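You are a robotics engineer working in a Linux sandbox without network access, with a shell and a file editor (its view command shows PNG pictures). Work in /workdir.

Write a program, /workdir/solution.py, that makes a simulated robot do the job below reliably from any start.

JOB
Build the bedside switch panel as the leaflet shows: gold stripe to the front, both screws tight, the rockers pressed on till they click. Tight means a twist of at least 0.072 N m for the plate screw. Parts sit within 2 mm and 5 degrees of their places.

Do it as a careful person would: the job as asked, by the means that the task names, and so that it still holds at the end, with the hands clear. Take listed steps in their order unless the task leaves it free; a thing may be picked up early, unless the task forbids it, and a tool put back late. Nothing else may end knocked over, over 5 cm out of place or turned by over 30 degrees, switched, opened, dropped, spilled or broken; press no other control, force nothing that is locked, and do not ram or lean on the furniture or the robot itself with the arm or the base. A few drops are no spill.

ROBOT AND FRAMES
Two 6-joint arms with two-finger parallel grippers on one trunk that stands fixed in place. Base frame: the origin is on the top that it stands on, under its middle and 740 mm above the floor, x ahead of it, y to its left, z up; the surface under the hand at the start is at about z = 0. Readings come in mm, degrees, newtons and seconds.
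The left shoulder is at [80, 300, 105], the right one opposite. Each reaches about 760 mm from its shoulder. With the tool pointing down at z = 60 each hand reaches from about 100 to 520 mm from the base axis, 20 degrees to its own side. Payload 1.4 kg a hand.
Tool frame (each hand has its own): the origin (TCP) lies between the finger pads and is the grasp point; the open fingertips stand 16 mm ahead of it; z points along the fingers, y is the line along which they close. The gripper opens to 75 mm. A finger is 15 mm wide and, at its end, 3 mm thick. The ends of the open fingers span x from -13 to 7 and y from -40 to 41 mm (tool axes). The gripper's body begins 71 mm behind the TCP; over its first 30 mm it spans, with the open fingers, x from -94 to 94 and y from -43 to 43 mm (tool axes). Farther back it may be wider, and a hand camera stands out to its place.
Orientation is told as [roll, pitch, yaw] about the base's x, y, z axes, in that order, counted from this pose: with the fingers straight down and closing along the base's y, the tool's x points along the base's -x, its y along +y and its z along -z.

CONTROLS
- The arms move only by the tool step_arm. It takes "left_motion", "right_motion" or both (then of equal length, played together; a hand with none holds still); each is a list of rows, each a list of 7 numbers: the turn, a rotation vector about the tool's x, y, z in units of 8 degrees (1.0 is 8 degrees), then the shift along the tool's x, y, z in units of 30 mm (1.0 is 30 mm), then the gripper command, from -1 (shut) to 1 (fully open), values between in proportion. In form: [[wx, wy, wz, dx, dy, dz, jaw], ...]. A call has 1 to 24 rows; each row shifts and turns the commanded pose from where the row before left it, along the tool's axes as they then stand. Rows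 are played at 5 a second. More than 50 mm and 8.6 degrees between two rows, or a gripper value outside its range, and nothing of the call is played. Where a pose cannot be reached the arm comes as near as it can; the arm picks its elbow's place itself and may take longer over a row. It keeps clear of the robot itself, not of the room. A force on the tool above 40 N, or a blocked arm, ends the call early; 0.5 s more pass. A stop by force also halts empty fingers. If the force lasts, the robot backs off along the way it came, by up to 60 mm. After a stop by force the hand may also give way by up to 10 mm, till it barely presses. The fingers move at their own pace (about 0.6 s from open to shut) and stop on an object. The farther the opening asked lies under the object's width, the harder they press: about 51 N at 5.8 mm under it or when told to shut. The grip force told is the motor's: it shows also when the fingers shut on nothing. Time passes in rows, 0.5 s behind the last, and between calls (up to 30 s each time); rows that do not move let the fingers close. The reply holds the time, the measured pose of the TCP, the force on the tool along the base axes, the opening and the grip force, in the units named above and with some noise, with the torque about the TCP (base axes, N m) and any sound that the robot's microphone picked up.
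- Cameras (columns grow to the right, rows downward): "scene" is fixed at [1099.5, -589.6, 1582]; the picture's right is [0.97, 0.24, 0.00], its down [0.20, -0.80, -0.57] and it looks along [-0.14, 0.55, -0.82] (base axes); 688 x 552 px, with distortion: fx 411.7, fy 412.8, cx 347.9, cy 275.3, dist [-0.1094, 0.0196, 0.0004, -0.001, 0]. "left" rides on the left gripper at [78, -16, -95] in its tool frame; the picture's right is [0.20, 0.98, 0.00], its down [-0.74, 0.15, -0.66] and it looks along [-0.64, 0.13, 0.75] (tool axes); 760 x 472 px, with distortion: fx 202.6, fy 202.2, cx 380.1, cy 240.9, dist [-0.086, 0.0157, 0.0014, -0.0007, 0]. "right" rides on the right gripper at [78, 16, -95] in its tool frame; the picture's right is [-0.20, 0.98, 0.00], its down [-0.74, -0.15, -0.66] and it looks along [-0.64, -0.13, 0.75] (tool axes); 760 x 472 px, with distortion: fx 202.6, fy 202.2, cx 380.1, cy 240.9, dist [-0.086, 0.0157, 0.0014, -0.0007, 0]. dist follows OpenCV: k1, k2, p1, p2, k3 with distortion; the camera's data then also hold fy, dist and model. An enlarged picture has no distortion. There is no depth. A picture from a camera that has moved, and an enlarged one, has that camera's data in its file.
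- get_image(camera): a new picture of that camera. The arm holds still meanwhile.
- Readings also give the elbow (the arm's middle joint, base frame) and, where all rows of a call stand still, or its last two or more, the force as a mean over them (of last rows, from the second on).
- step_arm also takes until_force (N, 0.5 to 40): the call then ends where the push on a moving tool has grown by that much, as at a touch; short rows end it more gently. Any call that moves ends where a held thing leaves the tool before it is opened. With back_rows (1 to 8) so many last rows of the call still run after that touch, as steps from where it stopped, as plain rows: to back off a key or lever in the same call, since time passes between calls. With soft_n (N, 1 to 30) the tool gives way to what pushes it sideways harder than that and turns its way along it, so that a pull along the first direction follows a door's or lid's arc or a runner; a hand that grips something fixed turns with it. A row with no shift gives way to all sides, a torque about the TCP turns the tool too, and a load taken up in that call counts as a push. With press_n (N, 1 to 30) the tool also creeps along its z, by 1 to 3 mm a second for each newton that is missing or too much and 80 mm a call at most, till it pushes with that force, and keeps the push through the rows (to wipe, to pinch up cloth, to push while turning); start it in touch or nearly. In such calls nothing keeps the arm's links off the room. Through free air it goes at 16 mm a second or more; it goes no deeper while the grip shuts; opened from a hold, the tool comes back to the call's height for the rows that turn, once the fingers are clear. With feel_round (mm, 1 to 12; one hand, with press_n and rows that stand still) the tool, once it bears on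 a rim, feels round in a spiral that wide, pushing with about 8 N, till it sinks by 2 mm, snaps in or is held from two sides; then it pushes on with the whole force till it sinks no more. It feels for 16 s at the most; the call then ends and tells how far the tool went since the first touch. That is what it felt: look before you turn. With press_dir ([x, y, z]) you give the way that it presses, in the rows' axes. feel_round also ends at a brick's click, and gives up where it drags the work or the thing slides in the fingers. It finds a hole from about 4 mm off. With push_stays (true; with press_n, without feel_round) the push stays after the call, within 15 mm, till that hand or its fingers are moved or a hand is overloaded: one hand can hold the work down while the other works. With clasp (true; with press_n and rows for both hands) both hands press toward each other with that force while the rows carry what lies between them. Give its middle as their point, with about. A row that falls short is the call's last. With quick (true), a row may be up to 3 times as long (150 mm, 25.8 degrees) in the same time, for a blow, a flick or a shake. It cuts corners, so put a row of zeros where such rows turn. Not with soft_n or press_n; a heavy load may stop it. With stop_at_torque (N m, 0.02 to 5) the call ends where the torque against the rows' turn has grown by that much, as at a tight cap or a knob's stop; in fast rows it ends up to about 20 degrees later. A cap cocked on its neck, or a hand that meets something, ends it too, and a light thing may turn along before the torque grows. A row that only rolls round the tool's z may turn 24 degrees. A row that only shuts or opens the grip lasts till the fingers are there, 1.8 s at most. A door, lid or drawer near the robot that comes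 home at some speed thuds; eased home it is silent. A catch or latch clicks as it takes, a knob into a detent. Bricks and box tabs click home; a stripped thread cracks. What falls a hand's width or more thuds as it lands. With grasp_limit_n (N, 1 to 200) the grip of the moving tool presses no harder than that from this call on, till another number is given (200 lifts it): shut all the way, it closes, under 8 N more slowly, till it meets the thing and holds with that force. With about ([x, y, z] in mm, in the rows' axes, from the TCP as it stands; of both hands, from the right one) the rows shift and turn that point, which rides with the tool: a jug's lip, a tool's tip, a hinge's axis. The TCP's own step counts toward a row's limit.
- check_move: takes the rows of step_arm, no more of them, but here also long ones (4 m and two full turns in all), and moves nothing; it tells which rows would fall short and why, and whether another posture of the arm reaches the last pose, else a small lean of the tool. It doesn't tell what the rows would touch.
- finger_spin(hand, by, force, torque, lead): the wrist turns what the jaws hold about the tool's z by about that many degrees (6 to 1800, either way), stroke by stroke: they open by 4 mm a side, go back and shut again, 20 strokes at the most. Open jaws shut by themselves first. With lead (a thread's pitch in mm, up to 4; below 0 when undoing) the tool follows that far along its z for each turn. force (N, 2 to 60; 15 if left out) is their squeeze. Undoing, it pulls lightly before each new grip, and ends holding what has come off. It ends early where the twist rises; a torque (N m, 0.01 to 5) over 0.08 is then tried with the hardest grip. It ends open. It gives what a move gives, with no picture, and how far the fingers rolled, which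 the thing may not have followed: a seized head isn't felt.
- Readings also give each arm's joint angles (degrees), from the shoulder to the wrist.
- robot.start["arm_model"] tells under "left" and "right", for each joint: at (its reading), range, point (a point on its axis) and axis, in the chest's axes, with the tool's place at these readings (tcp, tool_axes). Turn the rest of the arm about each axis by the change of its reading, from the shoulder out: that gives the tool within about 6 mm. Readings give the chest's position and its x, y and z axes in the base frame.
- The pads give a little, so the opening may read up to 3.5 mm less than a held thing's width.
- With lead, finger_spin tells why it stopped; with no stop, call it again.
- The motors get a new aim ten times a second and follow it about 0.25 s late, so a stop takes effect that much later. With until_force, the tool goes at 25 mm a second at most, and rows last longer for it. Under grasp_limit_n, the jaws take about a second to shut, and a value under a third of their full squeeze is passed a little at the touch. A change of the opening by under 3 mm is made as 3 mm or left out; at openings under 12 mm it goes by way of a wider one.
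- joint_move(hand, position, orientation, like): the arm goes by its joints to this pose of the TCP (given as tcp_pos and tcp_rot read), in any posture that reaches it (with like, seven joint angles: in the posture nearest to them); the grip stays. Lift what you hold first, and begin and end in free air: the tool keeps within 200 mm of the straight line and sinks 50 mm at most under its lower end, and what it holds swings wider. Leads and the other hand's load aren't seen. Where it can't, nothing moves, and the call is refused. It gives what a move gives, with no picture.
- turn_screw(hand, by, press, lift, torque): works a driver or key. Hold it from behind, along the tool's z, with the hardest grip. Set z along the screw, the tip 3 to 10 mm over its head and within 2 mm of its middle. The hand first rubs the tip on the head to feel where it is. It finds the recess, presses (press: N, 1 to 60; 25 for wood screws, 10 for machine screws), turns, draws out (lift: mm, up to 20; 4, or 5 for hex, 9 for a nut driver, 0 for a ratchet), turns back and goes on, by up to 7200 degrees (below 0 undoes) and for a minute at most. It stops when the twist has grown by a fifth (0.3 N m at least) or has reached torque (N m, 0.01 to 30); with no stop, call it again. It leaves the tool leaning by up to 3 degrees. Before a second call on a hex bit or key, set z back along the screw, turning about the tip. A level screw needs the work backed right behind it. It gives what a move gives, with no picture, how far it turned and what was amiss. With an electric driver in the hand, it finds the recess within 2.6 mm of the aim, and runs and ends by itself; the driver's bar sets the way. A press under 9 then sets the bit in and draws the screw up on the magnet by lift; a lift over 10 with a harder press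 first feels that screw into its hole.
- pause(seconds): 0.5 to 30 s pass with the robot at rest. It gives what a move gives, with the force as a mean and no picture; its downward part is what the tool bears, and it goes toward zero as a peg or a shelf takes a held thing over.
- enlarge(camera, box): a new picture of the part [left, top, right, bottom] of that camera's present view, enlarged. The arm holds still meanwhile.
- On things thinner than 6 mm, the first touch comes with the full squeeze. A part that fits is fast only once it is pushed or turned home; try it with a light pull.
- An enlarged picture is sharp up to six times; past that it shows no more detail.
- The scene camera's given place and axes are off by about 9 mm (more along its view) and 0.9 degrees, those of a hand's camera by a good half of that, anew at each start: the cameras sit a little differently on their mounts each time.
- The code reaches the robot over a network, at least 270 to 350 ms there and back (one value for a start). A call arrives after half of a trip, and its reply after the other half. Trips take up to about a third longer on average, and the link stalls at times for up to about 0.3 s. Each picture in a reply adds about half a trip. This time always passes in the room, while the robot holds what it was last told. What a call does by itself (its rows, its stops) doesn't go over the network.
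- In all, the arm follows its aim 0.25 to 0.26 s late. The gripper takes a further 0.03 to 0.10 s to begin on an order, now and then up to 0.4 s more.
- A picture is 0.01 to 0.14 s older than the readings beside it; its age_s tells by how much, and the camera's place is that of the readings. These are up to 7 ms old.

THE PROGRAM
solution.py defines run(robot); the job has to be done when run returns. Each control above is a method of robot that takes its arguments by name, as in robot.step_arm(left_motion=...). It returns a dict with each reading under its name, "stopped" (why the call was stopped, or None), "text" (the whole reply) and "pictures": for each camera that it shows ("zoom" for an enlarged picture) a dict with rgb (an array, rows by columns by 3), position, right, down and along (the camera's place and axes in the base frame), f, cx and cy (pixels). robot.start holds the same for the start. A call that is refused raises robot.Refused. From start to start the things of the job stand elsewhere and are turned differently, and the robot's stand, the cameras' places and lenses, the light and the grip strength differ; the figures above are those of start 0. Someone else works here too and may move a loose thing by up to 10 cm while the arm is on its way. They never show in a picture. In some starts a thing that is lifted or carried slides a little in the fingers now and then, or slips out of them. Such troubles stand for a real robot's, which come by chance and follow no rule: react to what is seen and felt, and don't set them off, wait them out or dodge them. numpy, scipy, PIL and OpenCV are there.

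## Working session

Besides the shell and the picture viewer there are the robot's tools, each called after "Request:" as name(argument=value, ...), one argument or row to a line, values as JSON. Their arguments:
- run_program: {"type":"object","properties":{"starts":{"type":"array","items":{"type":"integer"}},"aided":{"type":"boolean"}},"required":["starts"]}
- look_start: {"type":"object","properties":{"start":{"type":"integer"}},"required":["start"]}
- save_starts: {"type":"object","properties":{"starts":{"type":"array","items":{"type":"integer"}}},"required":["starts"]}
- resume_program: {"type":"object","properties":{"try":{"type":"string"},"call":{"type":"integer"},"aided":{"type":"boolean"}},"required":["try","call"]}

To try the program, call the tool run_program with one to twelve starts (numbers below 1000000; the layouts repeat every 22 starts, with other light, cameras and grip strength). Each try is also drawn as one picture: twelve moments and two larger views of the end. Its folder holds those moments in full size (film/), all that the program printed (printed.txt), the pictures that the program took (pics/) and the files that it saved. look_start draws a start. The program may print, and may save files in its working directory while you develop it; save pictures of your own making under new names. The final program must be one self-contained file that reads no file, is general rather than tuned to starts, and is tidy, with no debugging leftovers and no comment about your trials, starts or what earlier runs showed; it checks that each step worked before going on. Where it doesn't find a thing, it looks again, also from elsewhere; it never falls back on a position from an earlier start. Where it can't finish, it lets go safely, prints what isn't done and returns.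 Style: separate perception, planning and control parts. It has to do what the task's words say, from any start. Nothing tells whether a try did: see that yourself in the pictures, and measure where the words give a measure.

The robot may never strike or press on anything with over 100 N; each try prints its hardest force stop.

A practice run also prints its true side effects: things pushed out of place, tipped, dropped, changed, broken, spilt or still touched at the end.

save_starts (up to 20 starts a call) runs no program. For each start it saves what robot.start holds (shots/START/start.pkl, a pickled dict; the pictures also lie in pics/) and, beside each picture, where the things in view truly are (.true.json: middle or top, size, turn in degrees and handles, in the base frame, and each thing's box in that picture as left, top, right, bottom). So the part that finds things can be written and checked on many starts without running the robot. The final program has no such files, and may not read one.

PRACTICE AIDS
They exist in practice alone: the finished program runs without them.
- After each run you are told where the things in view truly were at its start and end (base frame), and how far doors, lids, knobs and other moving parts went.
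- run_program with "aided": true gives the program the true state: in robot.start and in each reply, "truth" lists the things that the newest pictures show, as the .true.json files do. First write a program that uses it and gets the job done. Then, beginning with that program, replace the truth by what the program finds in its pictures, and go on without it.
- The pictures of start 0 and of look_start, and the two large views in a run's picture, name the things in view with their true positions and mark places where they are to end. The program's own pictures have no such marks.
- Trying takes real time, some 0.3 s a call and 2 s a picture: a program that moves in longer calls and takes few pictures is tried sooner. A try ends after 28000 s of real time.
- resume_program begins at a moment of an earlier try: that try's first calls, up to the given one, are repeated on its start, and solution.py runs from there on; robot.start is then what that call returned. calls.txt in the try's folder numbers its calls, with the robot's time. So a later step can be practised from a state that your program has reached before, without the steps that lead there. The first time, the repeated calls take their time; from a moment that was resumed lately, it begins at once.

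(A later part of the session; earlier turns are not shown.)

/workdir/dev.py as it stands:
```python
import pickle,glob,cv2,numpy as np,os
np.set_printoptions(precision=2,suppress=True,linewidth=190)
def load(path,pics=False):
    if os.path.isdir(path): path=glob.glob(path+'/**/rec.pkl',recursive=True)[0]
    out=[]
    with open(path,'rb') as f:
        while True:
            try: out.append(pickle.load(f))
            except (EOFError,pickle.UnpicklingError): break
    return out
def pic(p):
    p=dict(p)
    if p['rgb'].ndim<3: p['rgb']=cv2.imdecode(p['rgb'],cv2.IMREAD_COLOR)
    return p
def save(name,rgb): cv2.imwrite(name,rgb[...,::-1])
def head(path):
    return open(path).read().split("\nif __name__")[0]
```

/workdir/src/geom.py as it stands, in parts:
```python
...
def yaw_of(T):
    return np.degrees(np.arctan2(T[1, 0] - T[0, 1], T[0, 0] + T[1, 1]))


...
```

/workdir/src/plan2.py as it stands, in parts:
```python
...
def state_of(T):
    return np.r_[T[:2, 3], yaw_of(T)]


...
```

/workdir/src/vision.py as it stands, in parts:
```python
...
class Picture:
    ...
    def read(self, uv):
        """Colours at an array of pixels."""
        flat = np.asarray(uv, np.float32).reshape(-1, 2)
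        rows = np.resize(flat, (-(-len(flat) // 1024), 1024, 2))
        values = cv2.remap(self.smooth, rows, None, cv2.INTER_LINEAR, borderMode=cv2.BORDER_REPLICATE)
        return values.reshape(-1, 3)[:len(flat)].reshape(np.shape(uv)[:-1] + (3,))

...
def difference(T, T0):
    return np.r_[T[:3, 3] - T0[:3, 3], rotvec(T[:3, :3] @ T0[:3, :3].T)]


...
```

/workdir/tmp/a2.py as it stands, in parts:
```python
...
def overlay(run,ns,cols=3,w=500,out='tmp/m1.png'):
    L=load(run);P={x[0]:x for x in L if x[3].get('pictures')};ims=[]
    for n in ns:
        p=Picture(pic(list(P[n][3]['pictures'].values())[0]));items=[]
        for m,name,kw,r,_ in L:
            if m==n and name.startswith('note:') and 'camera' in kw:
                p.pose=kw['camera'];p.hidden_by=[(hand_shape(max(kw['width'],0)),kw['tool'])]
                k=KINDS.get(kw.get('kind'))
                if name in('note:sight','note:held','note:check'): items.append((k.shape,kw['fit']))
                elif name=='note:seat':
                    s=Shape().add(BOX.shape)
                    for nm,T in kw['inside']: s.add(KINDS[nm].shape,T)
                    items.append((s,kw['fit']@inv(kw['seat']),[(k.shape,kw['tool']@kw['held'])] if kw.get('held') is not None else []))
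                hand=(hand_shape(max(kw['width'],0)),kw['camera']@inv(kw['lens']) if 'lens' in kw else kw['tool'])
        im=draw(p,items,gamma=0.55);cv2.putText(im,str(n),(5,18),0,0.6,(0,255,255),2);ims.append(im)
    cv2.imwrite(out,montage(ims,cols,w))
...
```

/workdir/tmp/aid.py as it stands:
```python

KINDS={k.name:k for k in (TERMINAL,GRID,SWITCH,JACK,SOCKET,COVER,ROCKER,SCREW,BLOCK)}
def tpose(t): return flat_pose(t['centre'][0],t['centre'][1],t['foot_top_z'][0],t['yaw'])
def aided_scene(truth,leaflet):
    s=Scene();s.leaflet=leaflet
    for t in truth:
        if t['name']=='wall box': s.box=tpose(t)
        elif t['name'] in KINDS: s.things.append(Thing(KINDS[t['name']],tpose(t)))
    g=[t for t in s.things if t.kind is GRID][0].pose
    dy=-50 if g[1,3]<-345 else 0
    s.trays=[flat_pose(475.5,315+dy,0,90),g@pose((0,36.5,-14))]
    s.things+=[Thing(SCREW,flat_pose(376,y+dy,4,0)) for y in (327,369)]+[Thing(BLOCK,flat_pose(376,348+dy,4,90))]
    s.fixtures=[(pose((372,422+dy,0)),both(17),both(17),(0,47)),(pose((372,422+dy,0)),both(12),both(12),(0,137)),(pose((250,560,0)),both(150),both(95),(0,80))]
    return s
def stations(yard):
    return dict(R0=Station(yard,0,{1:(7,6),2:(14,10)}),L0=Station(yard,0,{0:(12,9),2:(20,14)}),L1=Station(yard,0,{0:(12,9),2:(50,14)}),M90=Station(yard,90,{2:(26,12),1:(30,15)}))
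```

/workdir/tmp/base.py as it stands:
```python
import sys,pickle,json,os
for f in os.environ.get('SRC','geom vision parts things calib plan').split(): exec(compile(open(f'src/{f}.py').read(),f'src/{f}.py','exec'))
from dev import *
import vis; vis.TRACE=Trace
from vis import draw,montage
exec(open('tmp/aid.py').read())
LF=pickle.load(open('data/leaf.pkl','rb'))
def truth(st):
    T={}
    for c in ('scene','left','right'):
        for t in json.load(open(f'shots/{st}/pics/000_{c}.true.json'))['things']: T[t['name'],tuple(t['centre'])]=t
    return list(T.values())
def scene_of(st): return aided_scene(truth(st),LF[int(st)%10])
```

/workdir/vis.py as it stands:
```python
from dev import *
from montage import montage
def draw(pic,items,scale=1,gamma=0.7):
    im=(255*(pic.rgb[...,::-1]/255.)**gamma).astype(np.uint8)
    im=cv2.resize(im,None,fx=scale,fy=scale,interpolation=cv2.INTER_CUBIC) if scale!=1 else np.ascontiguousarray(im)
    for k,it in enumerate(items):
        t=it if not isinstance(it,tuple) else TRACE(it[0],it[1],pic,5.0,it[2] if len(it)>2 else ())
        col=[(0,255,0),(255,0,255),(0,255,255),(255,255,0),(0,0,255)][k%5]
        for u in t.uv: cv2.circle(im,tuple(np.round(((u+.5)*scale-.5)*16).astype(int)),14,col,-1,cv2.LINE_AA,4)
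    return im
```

```bash
cd /workdir && cat > tmp/a1.py <<'E'
import sys,os,glob
os.environ['SRC']='geom vision parts things calib plan plan2 plan3'
exec(open('tmp/base.py').read())
run=sys.argv[1] if '/' in sys.argv[1] else 'runs/'+sys.argv[1]
L=load(run);lo=int(sys.argv[2]) if len(sys.argv)>2 else 0;hi=int(sys.argv[3]) if len(sys.argv)>3 else 99999
only=sys.argv[4].split(',') if len(sys.argv)>4 else None
f=lambda v:' '.join(f'{x:.1f}' for x in v)
def g(v):
    if isinstance(v,np.ndarray) and v.shape==(4,4): return '('+f(np.r_[v[:3,3],yaw_of(v)])+')'
    if isinstance(v,np.ndarray): return '('+f(v.ravel())+')'
    if isinstance(v,float): return f'{v:.2f}'
    return str(v)
for n,name,kw,r,w in L:
    if not lo<=n<=hi: continue
    if name.startswith('note:'):
        name=name[5:]
        if (only and name not in only) or (not only and name=='land'): continue
        if 'fit' in kw and 'guess' in kw: print(n,name,kw.get('kind','')[:6],f(difference(kw['fit'],kw['guess'])),'|',f"{kw['support']:.2f}",round(kw['amount']))
        elif name=='choice': print(n,name,kw['kind'],f(kw['grip'][:2]),kw['grip'][2],kw['grip'][3],kw['first'],kw['staging'] is not None and state_of(kw['staging']).round(),kw['give'])
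        elif name=='insert': print(n,name,kw['short'],' > '.join(f(v if i==0 else v[:3]) for i,v in enumerate(kw['log'])))
        elif name=='stock': print(n,name,' '.join(f'{k[:2]}{k[7:8]}({T[0,3]:.0f},{T[1,3]:.0f},{yaw_of(T):.0f})' for k,T in kw['things']))
        else: print(n,name,' '.join(f'{k}={g(v)}' for k,v in kw.items()))
    elif 'text' in r and n and (not only or 'msg' in only):
        t=[l for l in r['text'].split('\n') if not l.startswith(('left','right','chest','time','truth','stops so far')) and l.strip()]
        if t and name not in('enlarge','get_image'): print(n,name,' / '.join(t)[:300])
E
sed -i "s|L=load(run);P=|L=load(run if '/' in run else 'runs/'+run);P=|" tmp/a2.py
./py tmp/a1.py 032_start19 0 390 | cut -c1-200
```

```text
12 find what=box fit=(504.2 -40.9 0.9 -23.4) support=0.62
12 find what=leaflet fit=(310.1 -45.0 0.1 92.0) support=0.71
12 find what=tray fit=(476.1 314.8 -0.2 89.6) support=0.69
12 stock swm(565,367,-89) swm(564,313,-91) swm(564,209,-88) swm(557,417,79) swm(559,489,51) ten(400,206,-91) som(400,269,89) sci(375,421,87) scl(376,351,-90) swr(488,314,89) swr(488,210,90) swr(489,42
12 find what=leaflet fit=(310.5 -45.2 0.2 92.1) support=0.72
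25 find what=box fit=(515.5 -31.5 15.1 -28.6) support=0.73
25 find what=leaflet fit=(319.3 -40.7 0.3 90.4) support=0.54
25 find what=tray fit=(469.5 -306.2 -0.1 90.7) support=0.54
25 stock gra(509,-306,91) col(396,-308,91) tel(574,-306,-89)
25 find what=leaflet fit=(317.1 -45.0 -0.0 91.1) support=0.51
28 box  -3.0 -2.1 1.4 0.6 -0.1 -0.4 | 0.70 352
30 facing kind=box lead=-0.71 support=0.72
37 slide width=2.70 felt=2.11 shift=(-1.4 68.9 0.0) made=(36.7 -3.5 58.7 0.5 0.0 -0.1) before=(317.1 -45.0 0.0 91.1)
49 find what=tray fit=(469.3 -305.9 -0.2 90.7) support=0.56
49 stock gra(509,-306,-89) col(396,-308,91) tel(574,-306,-89)
49 find what=leaflet fit=(311.2 27.7 0.1 90.6) support=0.56
51 box  1.7 0.6 -2.1 -0.4 0.2 0.7 | 0.70 354
57 drag before=(499.9 -38.3 0.0 154.5) after=(506.1 -27.7 0.0 122.6) goal=(491.6 -8.3 123.7) side=right width=4.10 count=(7, 31) give=-2
62 box  -2.2 3.1 2.3 0.5 0.0 0.2 | 0.71 442
67 drag before=(503.1 -24.7 0.0 122.7) after=(490.9 -13.4 0.0 87.9) goal=(490.9 -11.0 88.6) side=right width=3.80 count=(8, 26) give=-2
72 box  1.1 -5.7 0.3 0.2 0.0 -0.2 | 0.68 450
79 step_arm stopped in row 7 (right hand): the arm was blocked; the commanded pose is now the measured one
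79 drag before=(491.9 -19.3 0.0 87.7) after=(464.9 -94.5 0.0 1.3) goal=(461.2 -106.5 0.7) side=right width=3.80 count=(20, 20) give=-2
85 box  1.7 -0.5 -0.2 -0.2 -0.5 -0.1 | 0.78 423
89 drag before=(466.5 -94.9 0.0 1.2) after=(462.8 -107.7 0.0 1.4) goal=(461.2 -106.5 0.7) side=right width=3.80 count=(4, 4) give=-2
94 box  0.9 4.0 -0.3 -0.4 -0.3 0.1 | 0.77 421
94 choice terminal block 90.0 15.0 [0. 0.] 0.0 None False -5
96 sight termin 0.6 -0.8 3.1 -0.2 -0.2 0.0 | 0.61 321
105 held termin -0.9 0.3 -0.0 -0.0 -0.0 0.0 | 0.57 311
107 held termin -0.0 0.0 -0.0 0.0 -0.0 0.0 | 0.49 269
107 seat termin -2.9 0.2 -0.6 0.0 -0.0 0.2 | 0.79 330
112 held termin -0.0 0.0 0.0 0.0 -0.0 0.0 | 0.49 292
112 seat termin -0.1 -0.8 -0.0 -0.1 -0.0 -0.0 | 0.76 353
117 insert 0.0 1.7 0.3 12.0 > 2.0 -0.1 5.6 > -0.1 0.8 1.7 > -0.1 -0.1 0.5 > 0.2 -0.7 0.6
120 check termin -0.5 -0.5 0.4 0.1 -0.1 -0.1 | 0.66 224
122 facing kind=grid frame lead=-0.24 support=0.53
122 choice grid frame 0.0 0.0 [0. 0.] 0.0 None False -5
124 sight grid f -2.5 -2.5 -0.2 -0.2 -0.0 0.0 | 0.65 417
135 held grid f -0.1 -0.2 -0.0 -0.6 -0.4 -0.0 | 0.74 485
137 held grid f 0.0 -0.0 0.0 -0.0 -0.0 0.0 | 0.74 485
137 seat grid f 0.9 1.4 -0.3 -0.0 -0.0 -0.2 | 0.74 308
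142 held grid f 0.1 -0.0 0.0 -0.1 -1.1 -0.0 | 0.74 485
142 seat grid f 0.5 0.4 -0.4 -0.0 -0.0 -0.1 | 0.73 279
145 insert 0.0 1.0 -0.4 12.1 > 0.4 0.3 6.3 > 0.4 0.3 6.3 > 0.2 0.0 0.4 > -0.2 -0.4 0.9
148 check grid f 0.4 0.5 0.2 -0.1 0.1 -0.0 | 0.74 426
155 slide width=2.70 felt=0.00 shift=(1.5 -42.0 -0.0) made=(27.9 4.5 39.3 -0.3 0.1 0.1) before=(309.2 24.0 0.0 92.1)
167 find what=tray fit=(476.2 314.8 -0.2 89.5) support=0.67
167 stock swm(564,312,-92) swm(565,366,-89) swm(564,209,-87) swm(559,490,51) swm(556,415,79) ten(400,207,-91) som(400,270,89) sci(375,421,89) scl(376,351,-91) swr(488,210,-90) swr(488,314,-91) swr(489
167 find what=leaflet fit=(299.7 -21.4 0.3 92.5) support=0.68
169 box  -2.5 -1.8 -0.2 0.0 0.1 0.5 | 0.66 727
174 drag before=(459.0 -104.5 0.0 2.1) after=(457.8 -70.9 0.0 0.6) goal=(457.8 -70.5 1.7) side=right width=3.80 count=(4, 20) give=-2
179 box  3.4 -2.2 -0.3 -0.5 -0.1 -0.3 | 0.68 728
183 drag before=(461.2 -72.7 0.0 0.3) after=(463.7 -60.3 0.0 -0.1) goal=(464.0 -61.9 0.3) side=right width=3.80 count=(2, 18) give=-2
188 box  -0.7 -3.6 -0.0 -0.5 -0.1 -0.1 | 0.68 727
192 drag before=(462.9 -63.5 0.0 -0.2) after=(464.1 -50.3 0.0 -0.6) goal=(464.4 -52.6 -0.2) side=right width=3.80 count=(2, 17) give=0
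197 box  -0.1 -3.8 0.1 -0.6 -0.1 -0.4 | 0.68 728
201 step_arm the left upper arm leant on something, up to 4 N
205 drag before=(463.9 -53.7 0.0 -1.0) after=(464.0 106.7 0.0 -1.2) goal=(467.1 110.4 -0.5) side=left width=3.80 count=(16, 16) give=3
210 box  -6.4 -6.5 0.3 -0.2 -0.1 -1.1 | 0.67 712
210 choice switch module 90.0 20.0 [0. 0.] 0.0 None False -5
212 sight switch -2.3 0.5 -1.3 0.1 0.1 -3.8 | 0.47 237
221 held switch 2.0 0.6 -0.3 0.0 0.0 -0.0 | 0.54 222
223 held switch -0.2 -0.2 -0.2 0.0 0.0 0.0 | 0.54 190
223 seat switch 0.2 -0.5 0.9 -0.3 -0.2 0.1 | 0.62 1255
230 held switch 0.0 -0.0 0.0 0.0 0.0 -0.0 | 0.56 193
230 seat switch -0.1 -0.0 0.0 -0.1 0.1 -0.0 | 0.59 1244
235 insert 0.0 1.0 -0.2 21.9 > -0.5 -1.7 15.4 > -3.2 -2.0 7.4 > -1.8 -1.3 -0.3 > -2.7 -2.7 0.3
238 check switch -1.0 1.0 0.2 -0.1 0.2 -0.2 | 0.55 185
247 find what=tray fit=(476.2 314.9 -0.2 89.6) support=0.67
247 stock swm(565,367,-89) swm(564,313,-92) swm(558,490,50) swm(556,414,75) ten(400,206,-90) som(400,270,90) sci(374,421,89) scl(375,351,-90) swr(489,367,-91) swr(487,210,90) swr(488,314,-91) swr(489,
247 find what=leaflet fit=(299.9 -21.6 0.4 92.5) support=0.67
247 choice switch module 0.0 0.0 [0. 0.] 0.0 (90, 20) [285. 330.   0.] -5
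249 sight switch -1.5 1.7 -0.6 0.0 0.1 1.2 | 0.52 260
258 held switch 0.5 0.7 -0.2 0.0 0.0 -0.0 | 0.52 222
260 held switch -0.0 0.0 0.0 -0.0 0.0 -0.0 | 0.45 227
265 sight switch 1.9 -0.6 1.9 -0.0 0.2 -0.2 | 0.41 439
272 misgrip width=50.80 wanted=47
275 sight switch -1.2 -3.3 1.0 -0.0 0.1 -0.6 | 0.44 449
284 held switch 0.6 0.7 -0.5 -0.0 0.0 0.0 | 0.42 379
286 held switch 0.0 0.0 -0.0 -0.0 0.0 0.0 | 0.38 330
286 seat switch -3.9 1.0 1.2 -0.2 -0.4 -0.1 | 0.47 705
291 held switch -0.0 -0.0 -0.0 -0.0 0.0 0.0 | 0.39 348
291 seat switch 0.7 0.6 0.5 -0.4 -0.3 -0.2 | 0.44 785
297 insert 0.0 0.4 -1.9 20.1 > 1.6 -2.5 13.1 > -0.6 -3.1 12.6 > 3.0 -3.0 12.1 > 2.3 -4.7 12.5
302 held switch -0.0 -0.0 -0.0 -0.0 -0.0 0.0 | 0.41 351
302 seat switch 0.1 -0.5 -0.2 -0.3 0.0 0.0 | 0.46 771
308 insert 0.0 0.8 -1.3 20.3 > 1.4 -1.8 13.4 > -0.5 -2.2 12.9 > 3.0 -2.2 12.2 > 2.2 -3.4 13.0
313 held switch 0.0 -0.0 0.0 0.0 0.0 -0.0 | 0.37 359
313 seat switch 0.6 -0.6 -0.2 -0.3 -0.2 -0.0 | 0.43 754
318 insert 0.0 0.3 -0.3 19.3 > 0.5 -0.8 14.3 > -0.2 -1.6 14.0 > 2.0 -0.4 -0.5 > 1.7 -2.3 -0.5
321 check switch 0.7 -0.8 -0.6 0.2 -0.1 -0.1 | 0.56 190
321 choice switch module 0.0 0.0 [0. 0.] 0.0 (90, 20) [285. 330.   0.] -5
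323 sight switch -2.6 -0.0 -0.2 0.0 0.1 -1.2 | 0.50 225
334 held switch 0.6 0.5 -0.0 -0.0 0.0 0.0 | 0.56 203
336 held switch -0.0 0.0 0.0 -0.0 -0.0 -0.0 | 0.42 227
341 sight switch 2.0 -1.1 0.7 -0.0 -0.1 0.0 | 0.42 438
352 held switch 7.5 1.1 -0.6 1.4 -2.6 -0.2 | 0.44 369
354 held switch 0.2 -0.1 -0.6 -0.0 -0.0 0.0 | 0.42 315
354 seat switch -1.6 1.7 1.0 0.1 -0.2 -0.1 | 0.50 842
361 held switch -1.2 -0.0 0.6 0.2 2.8 -0.5 | 0.49 358
361 seat switch 1.7 0.4 0.3 0.1 -0.2 0.3 | 0.44 719
366 insert 0.0 -1.4 -1.1 19.9 > 0.2 -0.5 7.0 > -1.6 0.0 0.7 > 1.9 -0.3 -2.2 > 1.1 -1.6 -2.1
369 check switch 0.6 -0.1 -0.3 0.0 -0.2 -0.1 | 0.48 183
369 choice switch module 0.0 5.0 [0. 0.] 0.0 (180, -5) [285. 330.  75.] -5
371 sight switch -2.3 0.7 -0.2 -0.1 -0.0 0.4 | 0.38 442
372 sight switch -2.3 0.9 -0.1 0.0 -0.0 0.7 | 0.37 361
383 find what=tray fit=(474.4 314.8 -0.4 89.7) support=0.67
383 stock swm(556,490,51) swm(554,415,80) ten(398,207,89) som(398,270,89) sci(372,421,88) scl(374,351,-90) swr(486,210,90) swr(486,314,90) swr(487,367,-91) swr(487,419,-90) swr(472,262,36)
383 find what=leaflet fit=(298.3 -21.8 0.4 92.4) support=0.73
385 box  0.5 1.0 -0.1 -0.2 -0.3 -0.1 | 0.61 714
385 choice switch module 0.0 5.0 [0. 0.] 0.0 (180, -10) [285. 330.  75.] -5
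388 sight switch -1.2 -0.7 -0.2 -0.0 -0.1 -4.4 | 0.39 443
389 sight switch -1.2 -0.3 0.3 0.0 0.0 -4.0 | 0.38 360
```

```bash
cd /workdir && ./py tmp/a2.py 032_start19 3 500 249 265 275 284 341 352 361 371 388; grep -n "def switch_shape" -B14 -A12 src/parts.py
```

```text
55-
56-def terminal_shape():
57-    s = Shape().block((-26, 26), (-10, 10), (0, 20), fillet=0.5, foot=1)
58-    for k in range(-2, 3):
59-        s.circle((10 * k, 0, 20.1), 2.8)
60-    return s
61-
62-
63-def module_shape(half):
64-    s = Shape().block((1.15 - half, half - 1.15), (-20.3, 20.3), (0, FLANGE), corner=0.5, foot=0.6)
65-    s.block((-half, half), (-28, 28), (FLANGE, FLANGE + 2), foot=1)
66-    return s.block((-half, half), (-23.6, 23.6), (FLANGE + 2, MODULE_TOP), fillet=1, foot=0.5)
67-
68-
69:def switch_shape():
70-    return module_shape(12.2).block((-5, 5), (-7.5, 7.5), (MODULE_TOP, 30.5), fillet=0.8, foot=1)
71-
72-
73-def jack_shape():
74-    s, mouth = module_shape(12.2), [(-6, 4.85), (6, 4.85), (6, -4.05), (3, -4.05), (3, -6.4), (-3, -6.4), (-3, -4.05), (-6, -4.05)]
75-    for a, b in zip(mouth, mouth[1:] + mouth[:1]):
76-        s.line((*a, MODULE_TOP + 0.1), (*b, MODULE_TOP + 0.1), Z)
77-    return s
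78-
79-
80-def socket_shape():
81-    s = module_shape(24.7).circle((0, 0, MODULE_TOP + 0.1), 19.5, weight=0.5, count=32)
```

View /workdir/tmp/m1.png

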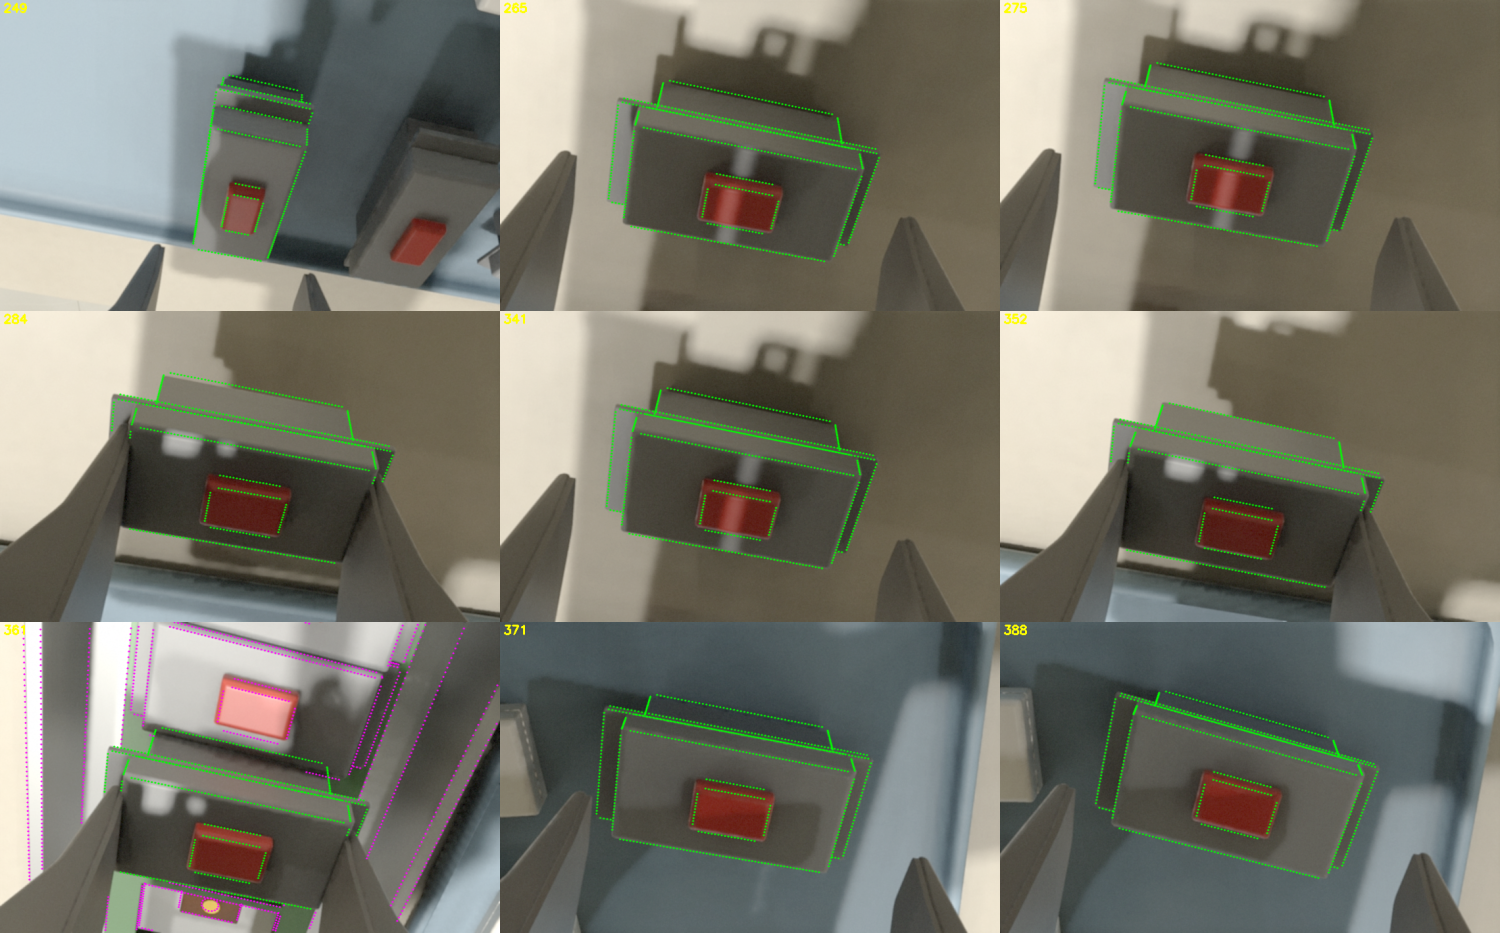

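```bash
cd /workdir && cat src/vision.py
```

```text
# ======================================================================================
# Perception: pictures, edge models and fitting
# ======================================================================================


class Picture:
    """A picture with its lens. `told` is the camera's pose as read, `pose` as best known."""

    def __init__(self, data):
        self.rgb = np.ascontiguousarray(data["rgb"])
        self.size = np.array(self.rgb.shape[1::-1])
        self.focal = np.array([data["f"], data.get("fy", data["f"])], float)
        self.centre = np.array([data["cx"], data["cy"]], float)
        self.dist = np.array(data.get("dist", np.zeros(5)), float)
        u, _, vt = np.linalg.svd(np.array([data["right"], data["down"], data["along"]], float).T)
        self.told = pose(data["position"], u @ vt)
        self.pose = self.told
        self.hidden_by = []
        self.smooth = cv2.GaussianBlur(self.rgb.astype(np.float32), (0, 0), 0.7)
        self._maps = {}

    def project(self, points):
        """Pixels of base-frame points; far outside the picture for points behind the lens."""
        c = (np.asarray(points, float) - self.pose[:3, 3]) @ self.pose[:3, :3]
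        depth = np.maximum(c[..., 2], 1e-3)
        x, y = c[..., 0] / depth, c[..., 1] / depth
        if self.dist.any():
            k1, k2, p1, p2, _ = self.dist
            r2 = np.minimum(x * x + y * y, 12.0)
            gain = 1 + r2 * (k1 + k2 * r2)
            x, y = x * gain + 2 * p1 * x * y + p2 * (r2 + 2 * x * x), y * gain + p1 * (r2 + 2 * y * y) + 2 * p2 * x * y
        return np.clip(np.stack([x, y], -1) * self.focal + self.centre, -2e4, 2e4)

    def rays(self, uv):
        """Base-frame directions through these pixels."""
        K = np.array([[self.focal[0], 0, self.centre[0]], [0, self.focal[1], self.centre[1]], [0, 0, 1]])
        stop = (cv2.TERM_CRITERIA_COUNT, 30, 0)
        xy = cv2.undistortPointsIter(np.asarray(uv, float).reshape(-1, 1, 2), K, self.dist, None, None, stop)[:, 0]
        return unit(np.c_[xy, np.ones(len(xy))] @ self.pose[:3, :3].T)

    def on_level(self, uv, z):
        d = self.rays(uv)
        return self.pose[:3, 3] + d * ((z - self.pose[2, 3]) / np.minimum(d[:, 2:], -1e-3))

    def inside(self, uv, rim=3):
        return ((uv >= rim) & (uv <= self.size - 1 - rim)).all(-1)

    def read(self, uv):
        """Colours at an array of pixels."""
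        flat = np.asarray(uv, np.float32).reshape(-1, 2)
        rows = np.resize(flat, (-(-len(flat) // 1024), 1024, 2))
        values = cv2.remap(self.smooth, rows, None, cv2.INTER_LINEAR, borderMode=cv2.BORDER_REPLICATE)
        return values.reshape(-1, 3)[:len(flat)].reshape(np.shape(uv)[:-1] + (3,))

    def open_view(self, points):
        """Which points lie in the part of a hand camera's whole view that the hand leaves free."""
        uv = self.project(points)
        return self.inside(uv, 8) & (uv[..., 1] < 215 + np.maximum(np.abs(uv[..., 0] - self.centre[0]) - 150, 0))

    def clear(self, points, others=()):
        """Which points lie in the picture with nothing known in front of them."""
        ok = self.inside(self.project(points))
        for shape, T in list(self.hidden_by) + list(others):
            back = inv(T)
            ok[ok] = ~shape.hides(apply(back, points[ok]), apply(back, self.pose[:3, 3]))
        return ok

    def edge_maps(self, spread):
        """Edge strength (0 to 1) for each of 12 directions, widened by `spread` pixels."""
        if spread not in self._maps:
            shrink = max(1, spread // 2)
            img = cv2.resize(self.smooth, None, fx=1 / shrink, fy=1 / shrink, interpolation=cv2.INTER_AREA)
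            gx, gy = (cv2.Sobel(img, cv2.CV_32F, i, 1 - i, scale=0.125) for i in (1, 0))
            xx, xy, yy = (cv2.blur(dot(a, b), (3, 3)) for a, b in ((gx, gx), (gx, gy), (gy, gy)))
            level = cv2.blur(img.mean(2), (5, 5)) + 25.0
            reach = max(1, round(spread / shrink))
            maps = []
            for a in np.arange(12) * np.pi / 12:
                c, s = np.cos(a), np.sin(a)
                across = np.sqrt(np.maximum(c * c * xx + 2 * c * s * xy + s * s * yy, 0))
                along = np.sqrt(np.maximum(s * s * xx - 2 * c * s * xy + c * c * yy, 0))
                g = (np.maximum(across - 1.8 * along, 0) / level).astype(np.float32)
                g = cv2.dilate(g / (g + 0.06), np.ones((2 * reach - 1,) * 2, np.uint8))
                maps.append(np.pad(cv2.GaussianBlur(g, (0, 0), 0.6 * reach), 1))
            self._maps[spread] = shrink, np.array(maps)
        return self._maps[spread]


class Shape:
    """A thing's edges and the convex solids that hide what lies behind them."""

    def __init__(self):
        self.edges = np.zeros((0, 14))
        self.solids = []
        self.corners = np.zeros((0, 3))

    def line(self, a, b, n1, n2=None, fillet=0.0, weight=1.0):
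        """An edge between faces with these normals; a painted line has only one."""
        row = np.r_[a, b, n1, n1 if n2 is None else n2, fillet, weight]
        self.edges = np.vstack([self.edges, row])
        return self

    def solid(self, points):
        points = np.asarray(points, float)
        planes = np.unique(ConvexHull(points).equations.round(5), axis=0)
        self.solids.append(planes)
        self.corners = np.vstack([self.corners, points])
        return self

    def cuboid(self, xs, ys, zs):
        return self.solid([[x, y, z] for x in xs for y in ys for z in zs])

    def rim(self, xs, ys, z, face=Z, out=1, fillet=0.0, weight=1.0, gap=0.5):
        """A level rectangle of edges: out is 1 round a block, -1 round an opening, 0 for paint."""
        for side, y in zip((-1, 1), ys):
            self.line((xs[0] + gap, y, z), (xs[1] - gap, y, z), face, side * out * Y if out else None, fillet, weight)
        for side, x in zip((-1, 1), xs):
            self.line((x, ys[0] + gap, z), (x, ys[1] - gap, z), face, side * out * X if out else None, fillet, weight)
        return self

    def block(self, xs, ys, zs, fillet=0.0, corner=None, weight=1.0, foot=0.3, filled=True):
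        corner = fillet if corner is None else corner
        self.rim(xs, ys, zs[1], Z, 1, fillet, weight, corner + 0.5)
        if foot:
            self.rim(xs, ys, zs[0], -Z, 1, 0.0, weight * foot, corner + 0.5)
        if zs[1] - zs[0] > 2 * fillet + 3:
            for i, x in zip((-1, 1), xs):
                for j, y in zip((-1, 1), ys):
                    self.line((x, y, zs[0] + 0.5), (x, y, zs[1] - fillet - 0.5), i * X, j * Y, corner, weight)
        return self.cuboid(xs, ys, zs) if filled else self

    def circle(self, centre, radius, face=Z, out=0, fillet=0.0, weight=1.0, count=16):
        for a in np.arange(count) * 2 * np.pi / count:
            radial, along = np.array([np.cos(a), np.sin(a), 0]), np.array([-np.sin(a), np.cos(a), 0])
            middle, half = centre + radius * radial, along * radius * np.pi / count * 0.7
            self.line(middle - half, middle + half, face, out * radial if out else None, fillet, weight)
        return self

    def rod(self, x, y, zs, radius, weight=1.0):
        """An upright cylinder, seen by its two outlines."""
        for a, b in (zs, zs[::-1]):
            self.line((x, y, a), (x, y, b), np.zeros(3), None, radius, weight)
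        ring = [(x + radius * np.cos(a), y + radius * np.sin(a)) for a in np.arange(8) * np.pi / 4]
        return self.solid([(*p, z) for p in ring for z in zs])

    def add(self, other, T=np.eye(4), weight=1.0):
        """Join another shape, standing at pose T in this one's frame."""
        e, R = other.edges, T[:3, :3]
        if weight:
            moved = np.c_[apply(T, e[:, 0:3]), apply(T, e[:, 3:6]), e[:, 6:9] @ R.T, e[:, 9:12] @ R.T,
                          e[:, 12], e[:, 13] * weight]
            self.edges = np.vstack([self.edges, moved])
        for planes in other.solids:
            normals = planes[:, :3] @ R.T
            self.solids.append(np.c_[normals, planes[:, 3] - normals @ T[:3, 3]])
        self.corners = np.vstack([self.corners, apply(T, other.corners)])
        return self

    def lopsided(self):
        """The shape with only those edges that a half turn does not bring onto others."""
        middles = (self.edges[:, 0:3] + self.edges[:, 3:6]) / 2
        apart = np.linalg.norm(middles[:, None] - middles * (-1, -1, 1), axis=2).min(1)
        shape = Shape().add(self)
        shape.edges = self.edges[apart > 0.1]
        return shape

    def hides(self, points, eye, slack=0.12):
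        """Whether the way from each point to the eye leads through a solid."""
        hidden = np.zeros(len(points), bool)
        for planes in self.solids:
            start = points @ planes[:, :3].T + planes[:, 3] + slack
            rate = (eye - points) @ planes[:, :3].T
            t = -start / np.where(np.abs(rate) < 1e-9, 1e-9, rate)
            enter = np.where(rate < 0, t, 0).max(1, initial=0)
            leave = np.where(rate >= 0, t, 1).min(1, initial=1)
            hidden |= enter < leave
        return hidden

    def outline(self, index, fraction, eye):
        """Points, directions and weights of edge samples as they show from the eye."""
        e = self.edges[index]
        n1, n2, fillet = e[:, 6:9], e[:, 9:12], e[:, 12:13]
        along = unit(e[:, 3:6] - e[:, 0:3])
        points = e[:, 0:3] + fraction[:, None] * (e[:, 3:6] - e[:, 0:3])
        view = unit(eye - points)
        f1, f2 = dot(n1, view), dot(n2, view)
        is_rod, is_paint = ~n1.any(1), dot(n1, n2) > 0.99
        crease = (np.minimum(f1, f2) > 0) & ~is_paint
        sideways = unit(np.cross(along, view))
        sideways *= np.where(is_rod | (dot(sideways, n1 + n2) > 0), 1, -1)[:, None]
        bulge = np.where(crease[:, None], unit(n1 + n2), sideways)
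        points = points + fillet * (bulge - (n1 + n2))
        weight = e[:, 13] * (is_rod | (np.maximum(f1, f2) > 0.08)) * np.where(crease & (fillet[:, 0] > 0.4), 0.25, 1)
        return points, along, weight, points + fillet * (n1 + n2 + is_rod[:, None] * 0.1 * bulge) * 0.6

    def samples(self, T, pic, step, others=()):
        """Edge samples about `step` pixels apart that the picture shows of this shape at pose T."""
        a, b = self.edges[:, 0:3], self.edges[:, 3:6]
        distance = np.linalg.norm(apply(T, (a + b) / 2) - pic.pose[:3, 3], axis=1)
        length = np.linalg.norm(b - a, axis=1) * pic.focal[0] / np.maximum(distance, 60)
        count = np.clip(np.round(length / step), 1, 200).astype(int)
        index = np.repeat(np.arange(len(a)), count)
        fraction = (np.arange(len(index)) - np.repeat(np.cumsum(count) - count, count) + 0.5) / count[index]
        eye = apply(inv(T), pic.pose[:3, 3])
        _, _, weight, outer = self.outline(index, fraction, eye)
        ok = weight > 0
        ok[ok] = pic.clear(apply(T, outer[ok]), others)
        ok[ok] = ~self.hides(outer[ok], eye)
        return index[ok], fraction[ok], np.minimum(length / step, 1)[index[ok]]


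class Trace:
    """The visible edge samples of a shape in one picture."""

    def __init__(self, shape, T, pic, step=6.0, others=()):
        self.pic = pic
        self.index, self.fraction, share = shape.samples(T, pic, step, others)
        local, along, weight, _ = shape.outline(self.index, self.fraction, apply(inv(T), pic.pose[:3, 3]))
        self.points, self.weight = apply(T, local), weight * share
        self.uv = pic.project(self.points)
        self.slope = np.stack([pic.project(self.points + 0.1 * a) - self.uv for a in np.eye(3)], -1) * 10
        tangent = unit(np.einsum("nij,nj->ni", self.slope, along @ T[:3, :3].T))
        self.normal = np.c_[-tangent[:, 1], tangent[:, 0]]

    def motion(self, centre):
        """Pixel motion (n x 2 x 6) for shifts in mm and turns in degrees about the centre."""
        turn = np.cross((self.points - centre)[:, None, :], self.slope) * np.pi / 180
        return np.concatenate([self.slope, turn], 2)

    def peaks(self, reach, keep=4):
        """Offsets along the normals, and strengths from 0 to 1, of the picture's edges near each sample."""
        steps = np.arange(-reach - 2, reach + 3)
        line = self.uv[:, None] + steps[:, None] * self.normal[:, None]
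        tangent = np.c_[self.normal[:, 1], -self.normal[:, 0]][:, None]
        colours = sum(self.pic.read(line + t * tangent) for t in (-2, -1, 0, 1, 2)) / 5
        slope = np.linalg.norm(colours[:, 2:] - colours[:, :-2], axis=2) / 2
        level = ndimage.uniform_filter1d(colours.mean(2), 5, axis=1)[:, 2:-2] + 25.0
        before, here, after = slope[:, :-2], slope[:, 1:-1], slope[:, 2:]
        strength = np.maximum(here - 0.8, 0) / level * ((here > before) & (here >= after))
        strength *= self.pic.inside(line[:, 2:-2], 1)
        offset = steps[2:-2] + 0.5 * (before - after) / np.minimum(before - 2 * here + after, -1e-6)
        best = np.argsort(-strength, axis=1)[:, :keep]
        strength = np.take_along_axis(strength, best, 1)
        return np.take_along_axis(offset, best, 1), strength / (strength + 0.05)


PINNED = [0.02] * 3 + [0.01] * 3


class Fit:
    """A fitted pose, its covariance (shift, then turn, base axes) and the share of edges that were found."""

    def __init__(self, T, covariance, support, amount):
        self.pose, self.covariance, self.support, self.amount = T, covariance, support, amount


def nudged(T, v):
    """T shifted, and turned about its own origin, along the base axes."""
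    return pose(T[:3, 3] + v[:3], from_rotvec(v[3:]) @ T[:3, :3])


def difference(T, T0):
    return np.r_[T[:3, 3] - T0[:3, 3], rotvec(T[:3, :3] @ T0[:3, :3].T)]


def refine(shape, T, pics, sigma, others=(), prior=None, reach=0.0):
    """Pull a shape's pose onto the edges, from up to `reach` mm off. sigma says how far it may lie from the prior."""
    prior = T if prior is None else prior
    sigma = np.asarray(sigma, float)
    stiffness = np.diag(sigma ** -2.0) if sigma.ndim == 1 else np.linalg.inv(sigma)
    normal, support, amount = stiffness, 0.0, 0.0
    scale = max(pic.focal[0] / max(np.linalg.norm(T[:3, 3] - pic.pose[:3, 3]), 120) for pic in pics)
    finest = max(1.0, 0.17 * scale)
    for width in np.geomspace(max(4 * finest, 0.6 * reach * scale), finest, 3):
        traces = [t for t in (Trace(shape, T, p, 6.0, others) for p in pics) if len(t.uv)]
        if not traces:
            break
        offsets, strengths = map(np.vstack, zip(*(t.peaks(int(2.5 * width) + 1) for t in traces)))
        J = np.vstack([np.einsum("ni,nij->nj", t.normal, t.motion(T[:3, 3])) for t in traces])
        weight = np.concatenate([t.weight for t in traces])
        away, v = difference(T, prior), np.zeros(6)
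        for w in np.linspace(width, 0.65 * width, 6):
            misfit = offsets - (J @ v)[:, None]
            belief = strengths * np.exp(-0.5 * (misfit / w) ** 2)
            belief /= belief.sum(1, keepdims=True) + 0.3
            trust = weight * belief.sum(1) / (6.0 * w * w)
            target = (belief * offsets).sum(1) / (belief.sum(1) + 1e-9)
            normal = J.T @ (J * trust[:, None]) + stiffness
            v = np.linalg.solve(normal, J.T @ (trust * target) - stiffness @ away)
        T = nudged(T, v)
        hit = (strengths * np.exp(-0.5 * ((offsets - (J @ v)[:, None]) / (1.2 * finest)) ** 2)).max(1)
        support, amount = weight @ hit / weight.sum(), weight.sum()
    return Fit(T, np.linalg.inv(normal), support, amount)


def support_at(shape, T, pics, others=()):
    """The share of a shape's edges that the pictures show with it at just this pose."""
    return refine(shape, T, pics, PINNED, others).support


def lattice(**ranges):
    """All combinations of offsets; each of x, y, z, roll, pitch, yaw is given as (reach, step)."""
    axes = []
    for name in ("x", "y", "z", "roll", "pitch", "yaw"):
        reach, step = ranges.get(name, (0, 1))
        n = int(np.ceil(reach / step - 1e-6))
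        axes.append(np.arange(-n, n + 1) * step)
    return np.stack(np.meshgrid(*axes, indexing="ij"), -1).reshape(-1, 6)


def score_offsets(shape, T, pics, offsets, blur, others=(), most=260):
    """How well the shape's edges meet the pictures' edges, for each small offset from T; blur in mm."""
    total, amount = np.zeros(len(offsets)), 1e-6
    for pic in pics:
        trace = Trace(shape, T, pic, 8.0, others)
        if len(trace.uv) < 4:
            continue
        pick = np.linspace(0, len(trace.uv) - 1, min(most, len(trace.uv))).astype(int)
        scale = np.median(np.linalg.norm(trace.slope, axis=(1, 2))) / np.sqrt(2)
        shrink, maps = pic.edge_maps(int(np.clip(round(blur * scale), 1, 10)))
        motion = (trace.motion(T[:3, 3])[pick] / shrink).astype(np.float32)
        uv = ((trace.uv[pick] + 0.5) / shrink + 1).astype(np.float32)
        turn = np.round(np.arctan2(trace.normal[pick, 1], trace.normal[pick, 0]) * 12 / np.pi).astype(int) % 12
        weight = trace.weight[pick] * len(trace.uv) / len(pick)
        for i in range(0, len(offsets), 4000):
            chunk = offsets[i:i + 4000].astype(np.float32)
            u = np.clip(uv[:, 0] + chunk @ motion[:, 0].T, 0, maps.shape[2] - 1).astype(int)
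            v = np.clip(uv[:, 1] + chunk @ motion[:, 1].T, 0, maps.shape[1] - 1).astype(int)
            total[i:i + 4000] += maps[turn, v, u] @ weight
        amount += weight.sum()
    return total / amount


def best_apart(offsets, scores, count, apart):
    """Indices of the best-scoring offsets that lie at least `apart` (six numbers) from one another."""
    scores, chosen = scores.copy(), []
    while len(chosen) < count and np.isfinite(scores.max()):
        chosen.append(int(scores.argmax()))
        scores[(np.abs(offsets - offsets[chosen[-1]]) <= apart).all(1)] = -np.inf
    return chosen


def locate(shape, T, pics, offsets, blur, sigma, others=(), tries=3):
    """Search the offsets round T, refine the best few and return the best fit."""
    scores = score_offsets(shape, T, pics, offsets, blur, others)
    apart = np.r_[[1.6 * blur] * 3, [4.0] * 3]
    fits = [refine(shape, nudged(T, offsets[i]), pics, sigma, others, T, blur)
            for i in best_apart(offsets, scores, tries, apart)]
    return max(fits, key=lambda fit: fit.support)
```

```bash
cd /workdir && cat src/calib.py
```

```text
class Calibration:
    """What one arm's readings leave out: joint offsets, give and play, the seat of the base and of the camera."""

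    # Rows: offsets (deg), give (deg per N m), play with the motor's push, play with gravity, base, camera.
    MEAN = np.array([[0, 0, 0, 0, 0, 0], [0, 0.05, 0.04, 0.35, 0.3, 0.02], [-0.18, -0.06, -0.01, -0.03, -0.07, -0.07],
                     [0, 0, 0, 0.15, 0.12, 0.08], [0, 0, -1, 0, -0.8, 0], [0, 0, 0, 0, 0, 0]], float)
    SPREAD = np.array([[0.5, 0.6, 0.6, 3.0, 1.5, 2.0], [0.01, 0.02, 0.03, 0.12, 0.15, 0.1], [0.03] * 6,
                       [0.01, 0.01, 0.01, 0.15, 0.06, 0.05], [12, 5, 4, 0.2, 0.35, 0.05], [4, 4, 4, 0.6, 0.6, 0.6]])
    JITTER = np.array([0.07, 0.03, 0.03, 0.07, 0.05, 0.05])

    def __init__(self, kinematics, mount):
        self.kinematics, self.mount = kinematics, mount
        self.values = self.MEAN.copy()
        self.covariance = np.diag(self.SPREAD.ravel() ** 2)

    def terms(self, q, lag):
        load = self.kinematics.gravity(q)
        return np.array([np.ones(6), load, np.tanh(lag / 0.2), np.tanh(load / 0.05)])

    def error(self, q, lag):
        """True joint angles less the read ones; lag is how far the command leads each joint."""
        return (self.terms(q, lag) * self.values[:4]).sum(0)

    @property
    def seat(self):
        foot = pose(self.kinematics.base)
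        return foot @ from_twist(self.values[4]) @ inv(foot)

    @property
    def lens(self):
        """The camera's pose in the tool's frame."""
        return self.mount @ from_twist(self.values[5])

    def tool(self, q, lag=np.zeros(6)):
        return self.seat @ self.kinematics.forward(q + self.error(q, lag))

    def joints(self, T):
        """The joint readings that put the tool truly at T."""
        q = self.kinematics.inverse(inv(self.seat) @ T)[0]
        return q - self.error(q - self.values[0], np.zeros(6))

    def slopes(self, q, lag, point):
        """How a point that rides with the camera moves and turns with each of the 36 values."""
        terms, seat = self.terms(q, lag), self.seat
        pivots, axes, tool = self.kinematics.frames(q + (terms * self.values[:4]).sum(0))
        camera = seat @ tool @ self.lens
        joints = turning(apply(seat, pivots), axes @ seat[:3, :3].T, point)
        return np.hstack([joints * t for t in terms] + [moving(pose(self.kinematics.base), point), moving(camera, point)])

    def doubt(self, q, lag, point):
        """Covariance of the pose of a thing at this point, as the camera would see it."""
        J = self.slopes(q, lag, point)
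        return J @ self.covariance @ J.T + (J[:, :6] * self.JITTER ** 2) @ J[:, :6].T


def turning(pivots, axes, point):
    """Shift and turn (6 x n) at a point for one degree about each axis."""
    return np.hstack([np.cross(axes, point - pivots) * np.pi / 180, axes]).T


def moving(T, point):
    """Shift and turn (6 x 6) at a point for a millimetre along, and a degree about, each axis of T."""
    return np.hstack([np.vstack([T[:3, :3], np.zeros((3, 3))]), turning(T[:3, 3], T[:3, :3].T, point)])


class Survey:
    """Adjusts an arm's calibration, and the places of the things it has seen, to all of its sightings."""

    FLOOR = np.diag([0.2, 0.2, 0.2, 0.06, 0.06, 0.04]) ** 2
    LEVEL = np.array([300.0, 300.0, 0.15, 0.05, 0.05, 100.0])

    def __init__(self, calibration):
        self.calibration = calibration
        self.places, self.firsts, self.sightings, self.grips = {}, {}, [], []

    def add(self, key, level, shot, fit):
        """A thing that lies flat at this level, and has not moved since it got this key, was fitted in a shot."""
        if key not in self.places:
            self.places[key] = self.firsts[key] = flat_pose(*fit.pose[:2, 3], level, yaw_of(fit.pose))
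        self.sightings.append((key, shot.q, shot.lag, inv(shot.camera) @ fit.pose, fit.covariance))

    def forget(self, key):
        self.sightings = [sighting for sighting in self.sightings if sighting[0] != key]
        del self.places[key]

    def add_fingers(self, lens, fit):
        """The fingers were fitted in the tool's frame, with the camera taken to sit at `lens`."""
        self.grips.append((inv(lens) @ fit.pose, fit.covariance + np.diag([0.3, 0.15, 0.3, 0.15, 0.3, 0.2]) ** 2))

    def adjust(self, rounds=3):
        c, keys = self.calibration, list(self.places)
        size = 36 + 6 * len(keys)
        for _ in range(rounds):
            weights = np.r_[c.SPREAD.ravel(), np.tile(self.LEVEL, len(keys))] ** -2.0
            away = np.concatenate([(c.values - c.MEAN).ravel()] + [difference(self.places[k], self.firsts[k]) for k in keys])
            normal, pull = np.diag(weights), -weights * away
            for columns, J, misfit, covariance in self.equations(keys):
                W = np.linalg.inv(covariance)
                W /= max(1.0, np.sqrt(misfit @ W @ misfit / 16.0))
                normal[np.ix_(columns, columns)] += J.T @ W @ J
                pull[columns] -= J.T @ W @ misfit
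            covariance = np.linalg.solve(normal, np.eye(size))
            step = covariance @ pull
            c.values, c.covariance = c.values + step[:36].reshape(6, 6), covariance[:36, :36]
            for i, key in enumerate(keys):
                self.places[key] = nudged(self.places[key], step[36 + 6 * i:42 + 6 * i])

    def equations(self, keys):
        c = self.calibration
        home = np.array([0.0, 25.0, 76.0, 79.0, 90.0, 0.0])
        at = c.tool(home)[:3, 3]
        yield np.arange(30), c.slopes(home, np.zeros(6), at)[:3, :30], at - c.kinematics.forward(home)[:3, 3], 9.0 * np.eye(3)
        for seen, covariance in self.grips:
            yield np.arange(30, 36), moving(c.lens, np.zeros(3)), twist(c.lens @ seen), covariance
        for key, q, lag, seen, covariance in self.sightings:
            T = c.tool(q, lag) @ c.lens @ seen
            J = c.slopes(q, lag, T[:3, 3])
            columns = np.r_[:36, 36 + 6 * keys.index(key) + np.arange(6)]
            noise = 2 * covariance + self.FLOOR + (J[:, :6] * c.JITTER ** 2) @ J[:, :6].T
            yield columns, np.hstack([J, -np.eye(6)]), difference(T, self.places[key]), noise


def spot(calibration, shot, shape, guess, shift, turn, others=()):
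    """Fit a thing that lies flat within about `shift` mm and `turn` degrees of the guess."""
    doubt = calibration.doubt(shot.q, shot.lag, guess[:3, 3]) + np.diag([shift, shift, 0.5, 0.1, 0.1, turn]) ** 2
    reach = np.sqrt(np.diag(doubt)) * 1.4
    pic = shot.pictures[0]
    step = max(1.0, reach[0] / 9, 2.0 * np.linalg.norm(guess[:3, 3] - pic.pose[:3, 3]) / pic.focal[0])
    swing = min(2.5, np.degrees(step / min(np.abs(shape.corners[:, :2]).max(), 100)))
    offsets = lattice(x=(reach[0], step), y=(reach[1], step), z=(reach[2] - step / 2, 1.3 * step), yaw=(reach[5] - swing / 2, swing))
    return locate(shape, guess, shot.pictures, offsets, step, doubt, others)


def spot_held(shot, shape, tool, held, shift):
    """Fit a thing between the fingers, where it may have slid by about `shift` mm or swung round the pads."""
    shape, frame = Shape().add(shape, held), np.kron(np.eye(2), tool[:3, :3])

    def fitted(swing, rock):
        offsets = lattice(x=(shift, 1), y=(shift, 1), z=(shift, 1), pitch=(swing - 1, 2.5)) @ frame.T
        doubt = np.array([shift, 0.7 * shift, shift, rock, swing, rock])
        return locate(shape, tool, shot.pictures, offsets, 1.0, frame @ np.diag(doubt ** 2) @ frame.T)

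    fit = fitted(max(1.5 * shift, 3.0), 1.5)
    if np.ptp(shape.corners, axis=0).max() < 100:
        firm = fitted(0.04, 0.04)
        if abs(twist(inv(tool) @ fit.pose)[4]) < 2.5 and firm.support > fit.support - 0.1 or firm.support > fit.support:
            fit = firm
    fit.pose = fit.pose @ held
    return fit


def spot_seated(calibration, shot, shape, rest, seat):
    """Fit a thing that was let go at its seat; `rest` is what stands round it, in the seat's frame.
    Returns the fit, with its pose in that frame, and the seat's pose."""
    seat = spot(calibration, shot, rest, seat, 1.5, 1.0, [(shape, seat)]).pose
    doubt, others = [0.6, 0.6, 5.0, 0.7, 0.7, 0.5], [(rest, seat)]
    home = refine(shape, seat, shot.pictures, [0.6, 0.6, 0.5, 0.3, 0.3, 0.5], others, reach=1)
    high = locate(shape, shifted(seat, 7 * Z), shot.pictures, lattice(x=(1, 1), y=(1, 1), z=(6, 1)), 1.0, doubt, others)
    fit = high if high.support > home.support + 0.06 else home
    fit.pose = inv(seat) @ fit.pose
    return fit, seat


def spot_held_screw(shot, tool, held):
    """Fit a screw whose head is between the fingers; it is taken to have swung only where that is plain."""
    firm = locate(SCREW.shape, tool @ held, shot.pictures, lattice(x=(2, 0.5), y=(2, 0.5)), 0.5, [2, 2, 0.03, 0.05, 0.05, 0.05])
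    head = pose(apply(held, (SHANK + 2) * Z))
    swung = [refine(SCREW.shape, tool @ head @ pose(R=rot("y", angle)) @ inv(head) @ held, shot.pictures, [0.5, 0.5, 0.1, 0.5, 0.5, 0.05])
             for angle in range(-24, 25, 3) if angle]
    return max([firm] + swung, key=lambda fit: fit.support + 0.1 * (fit is firm))
```

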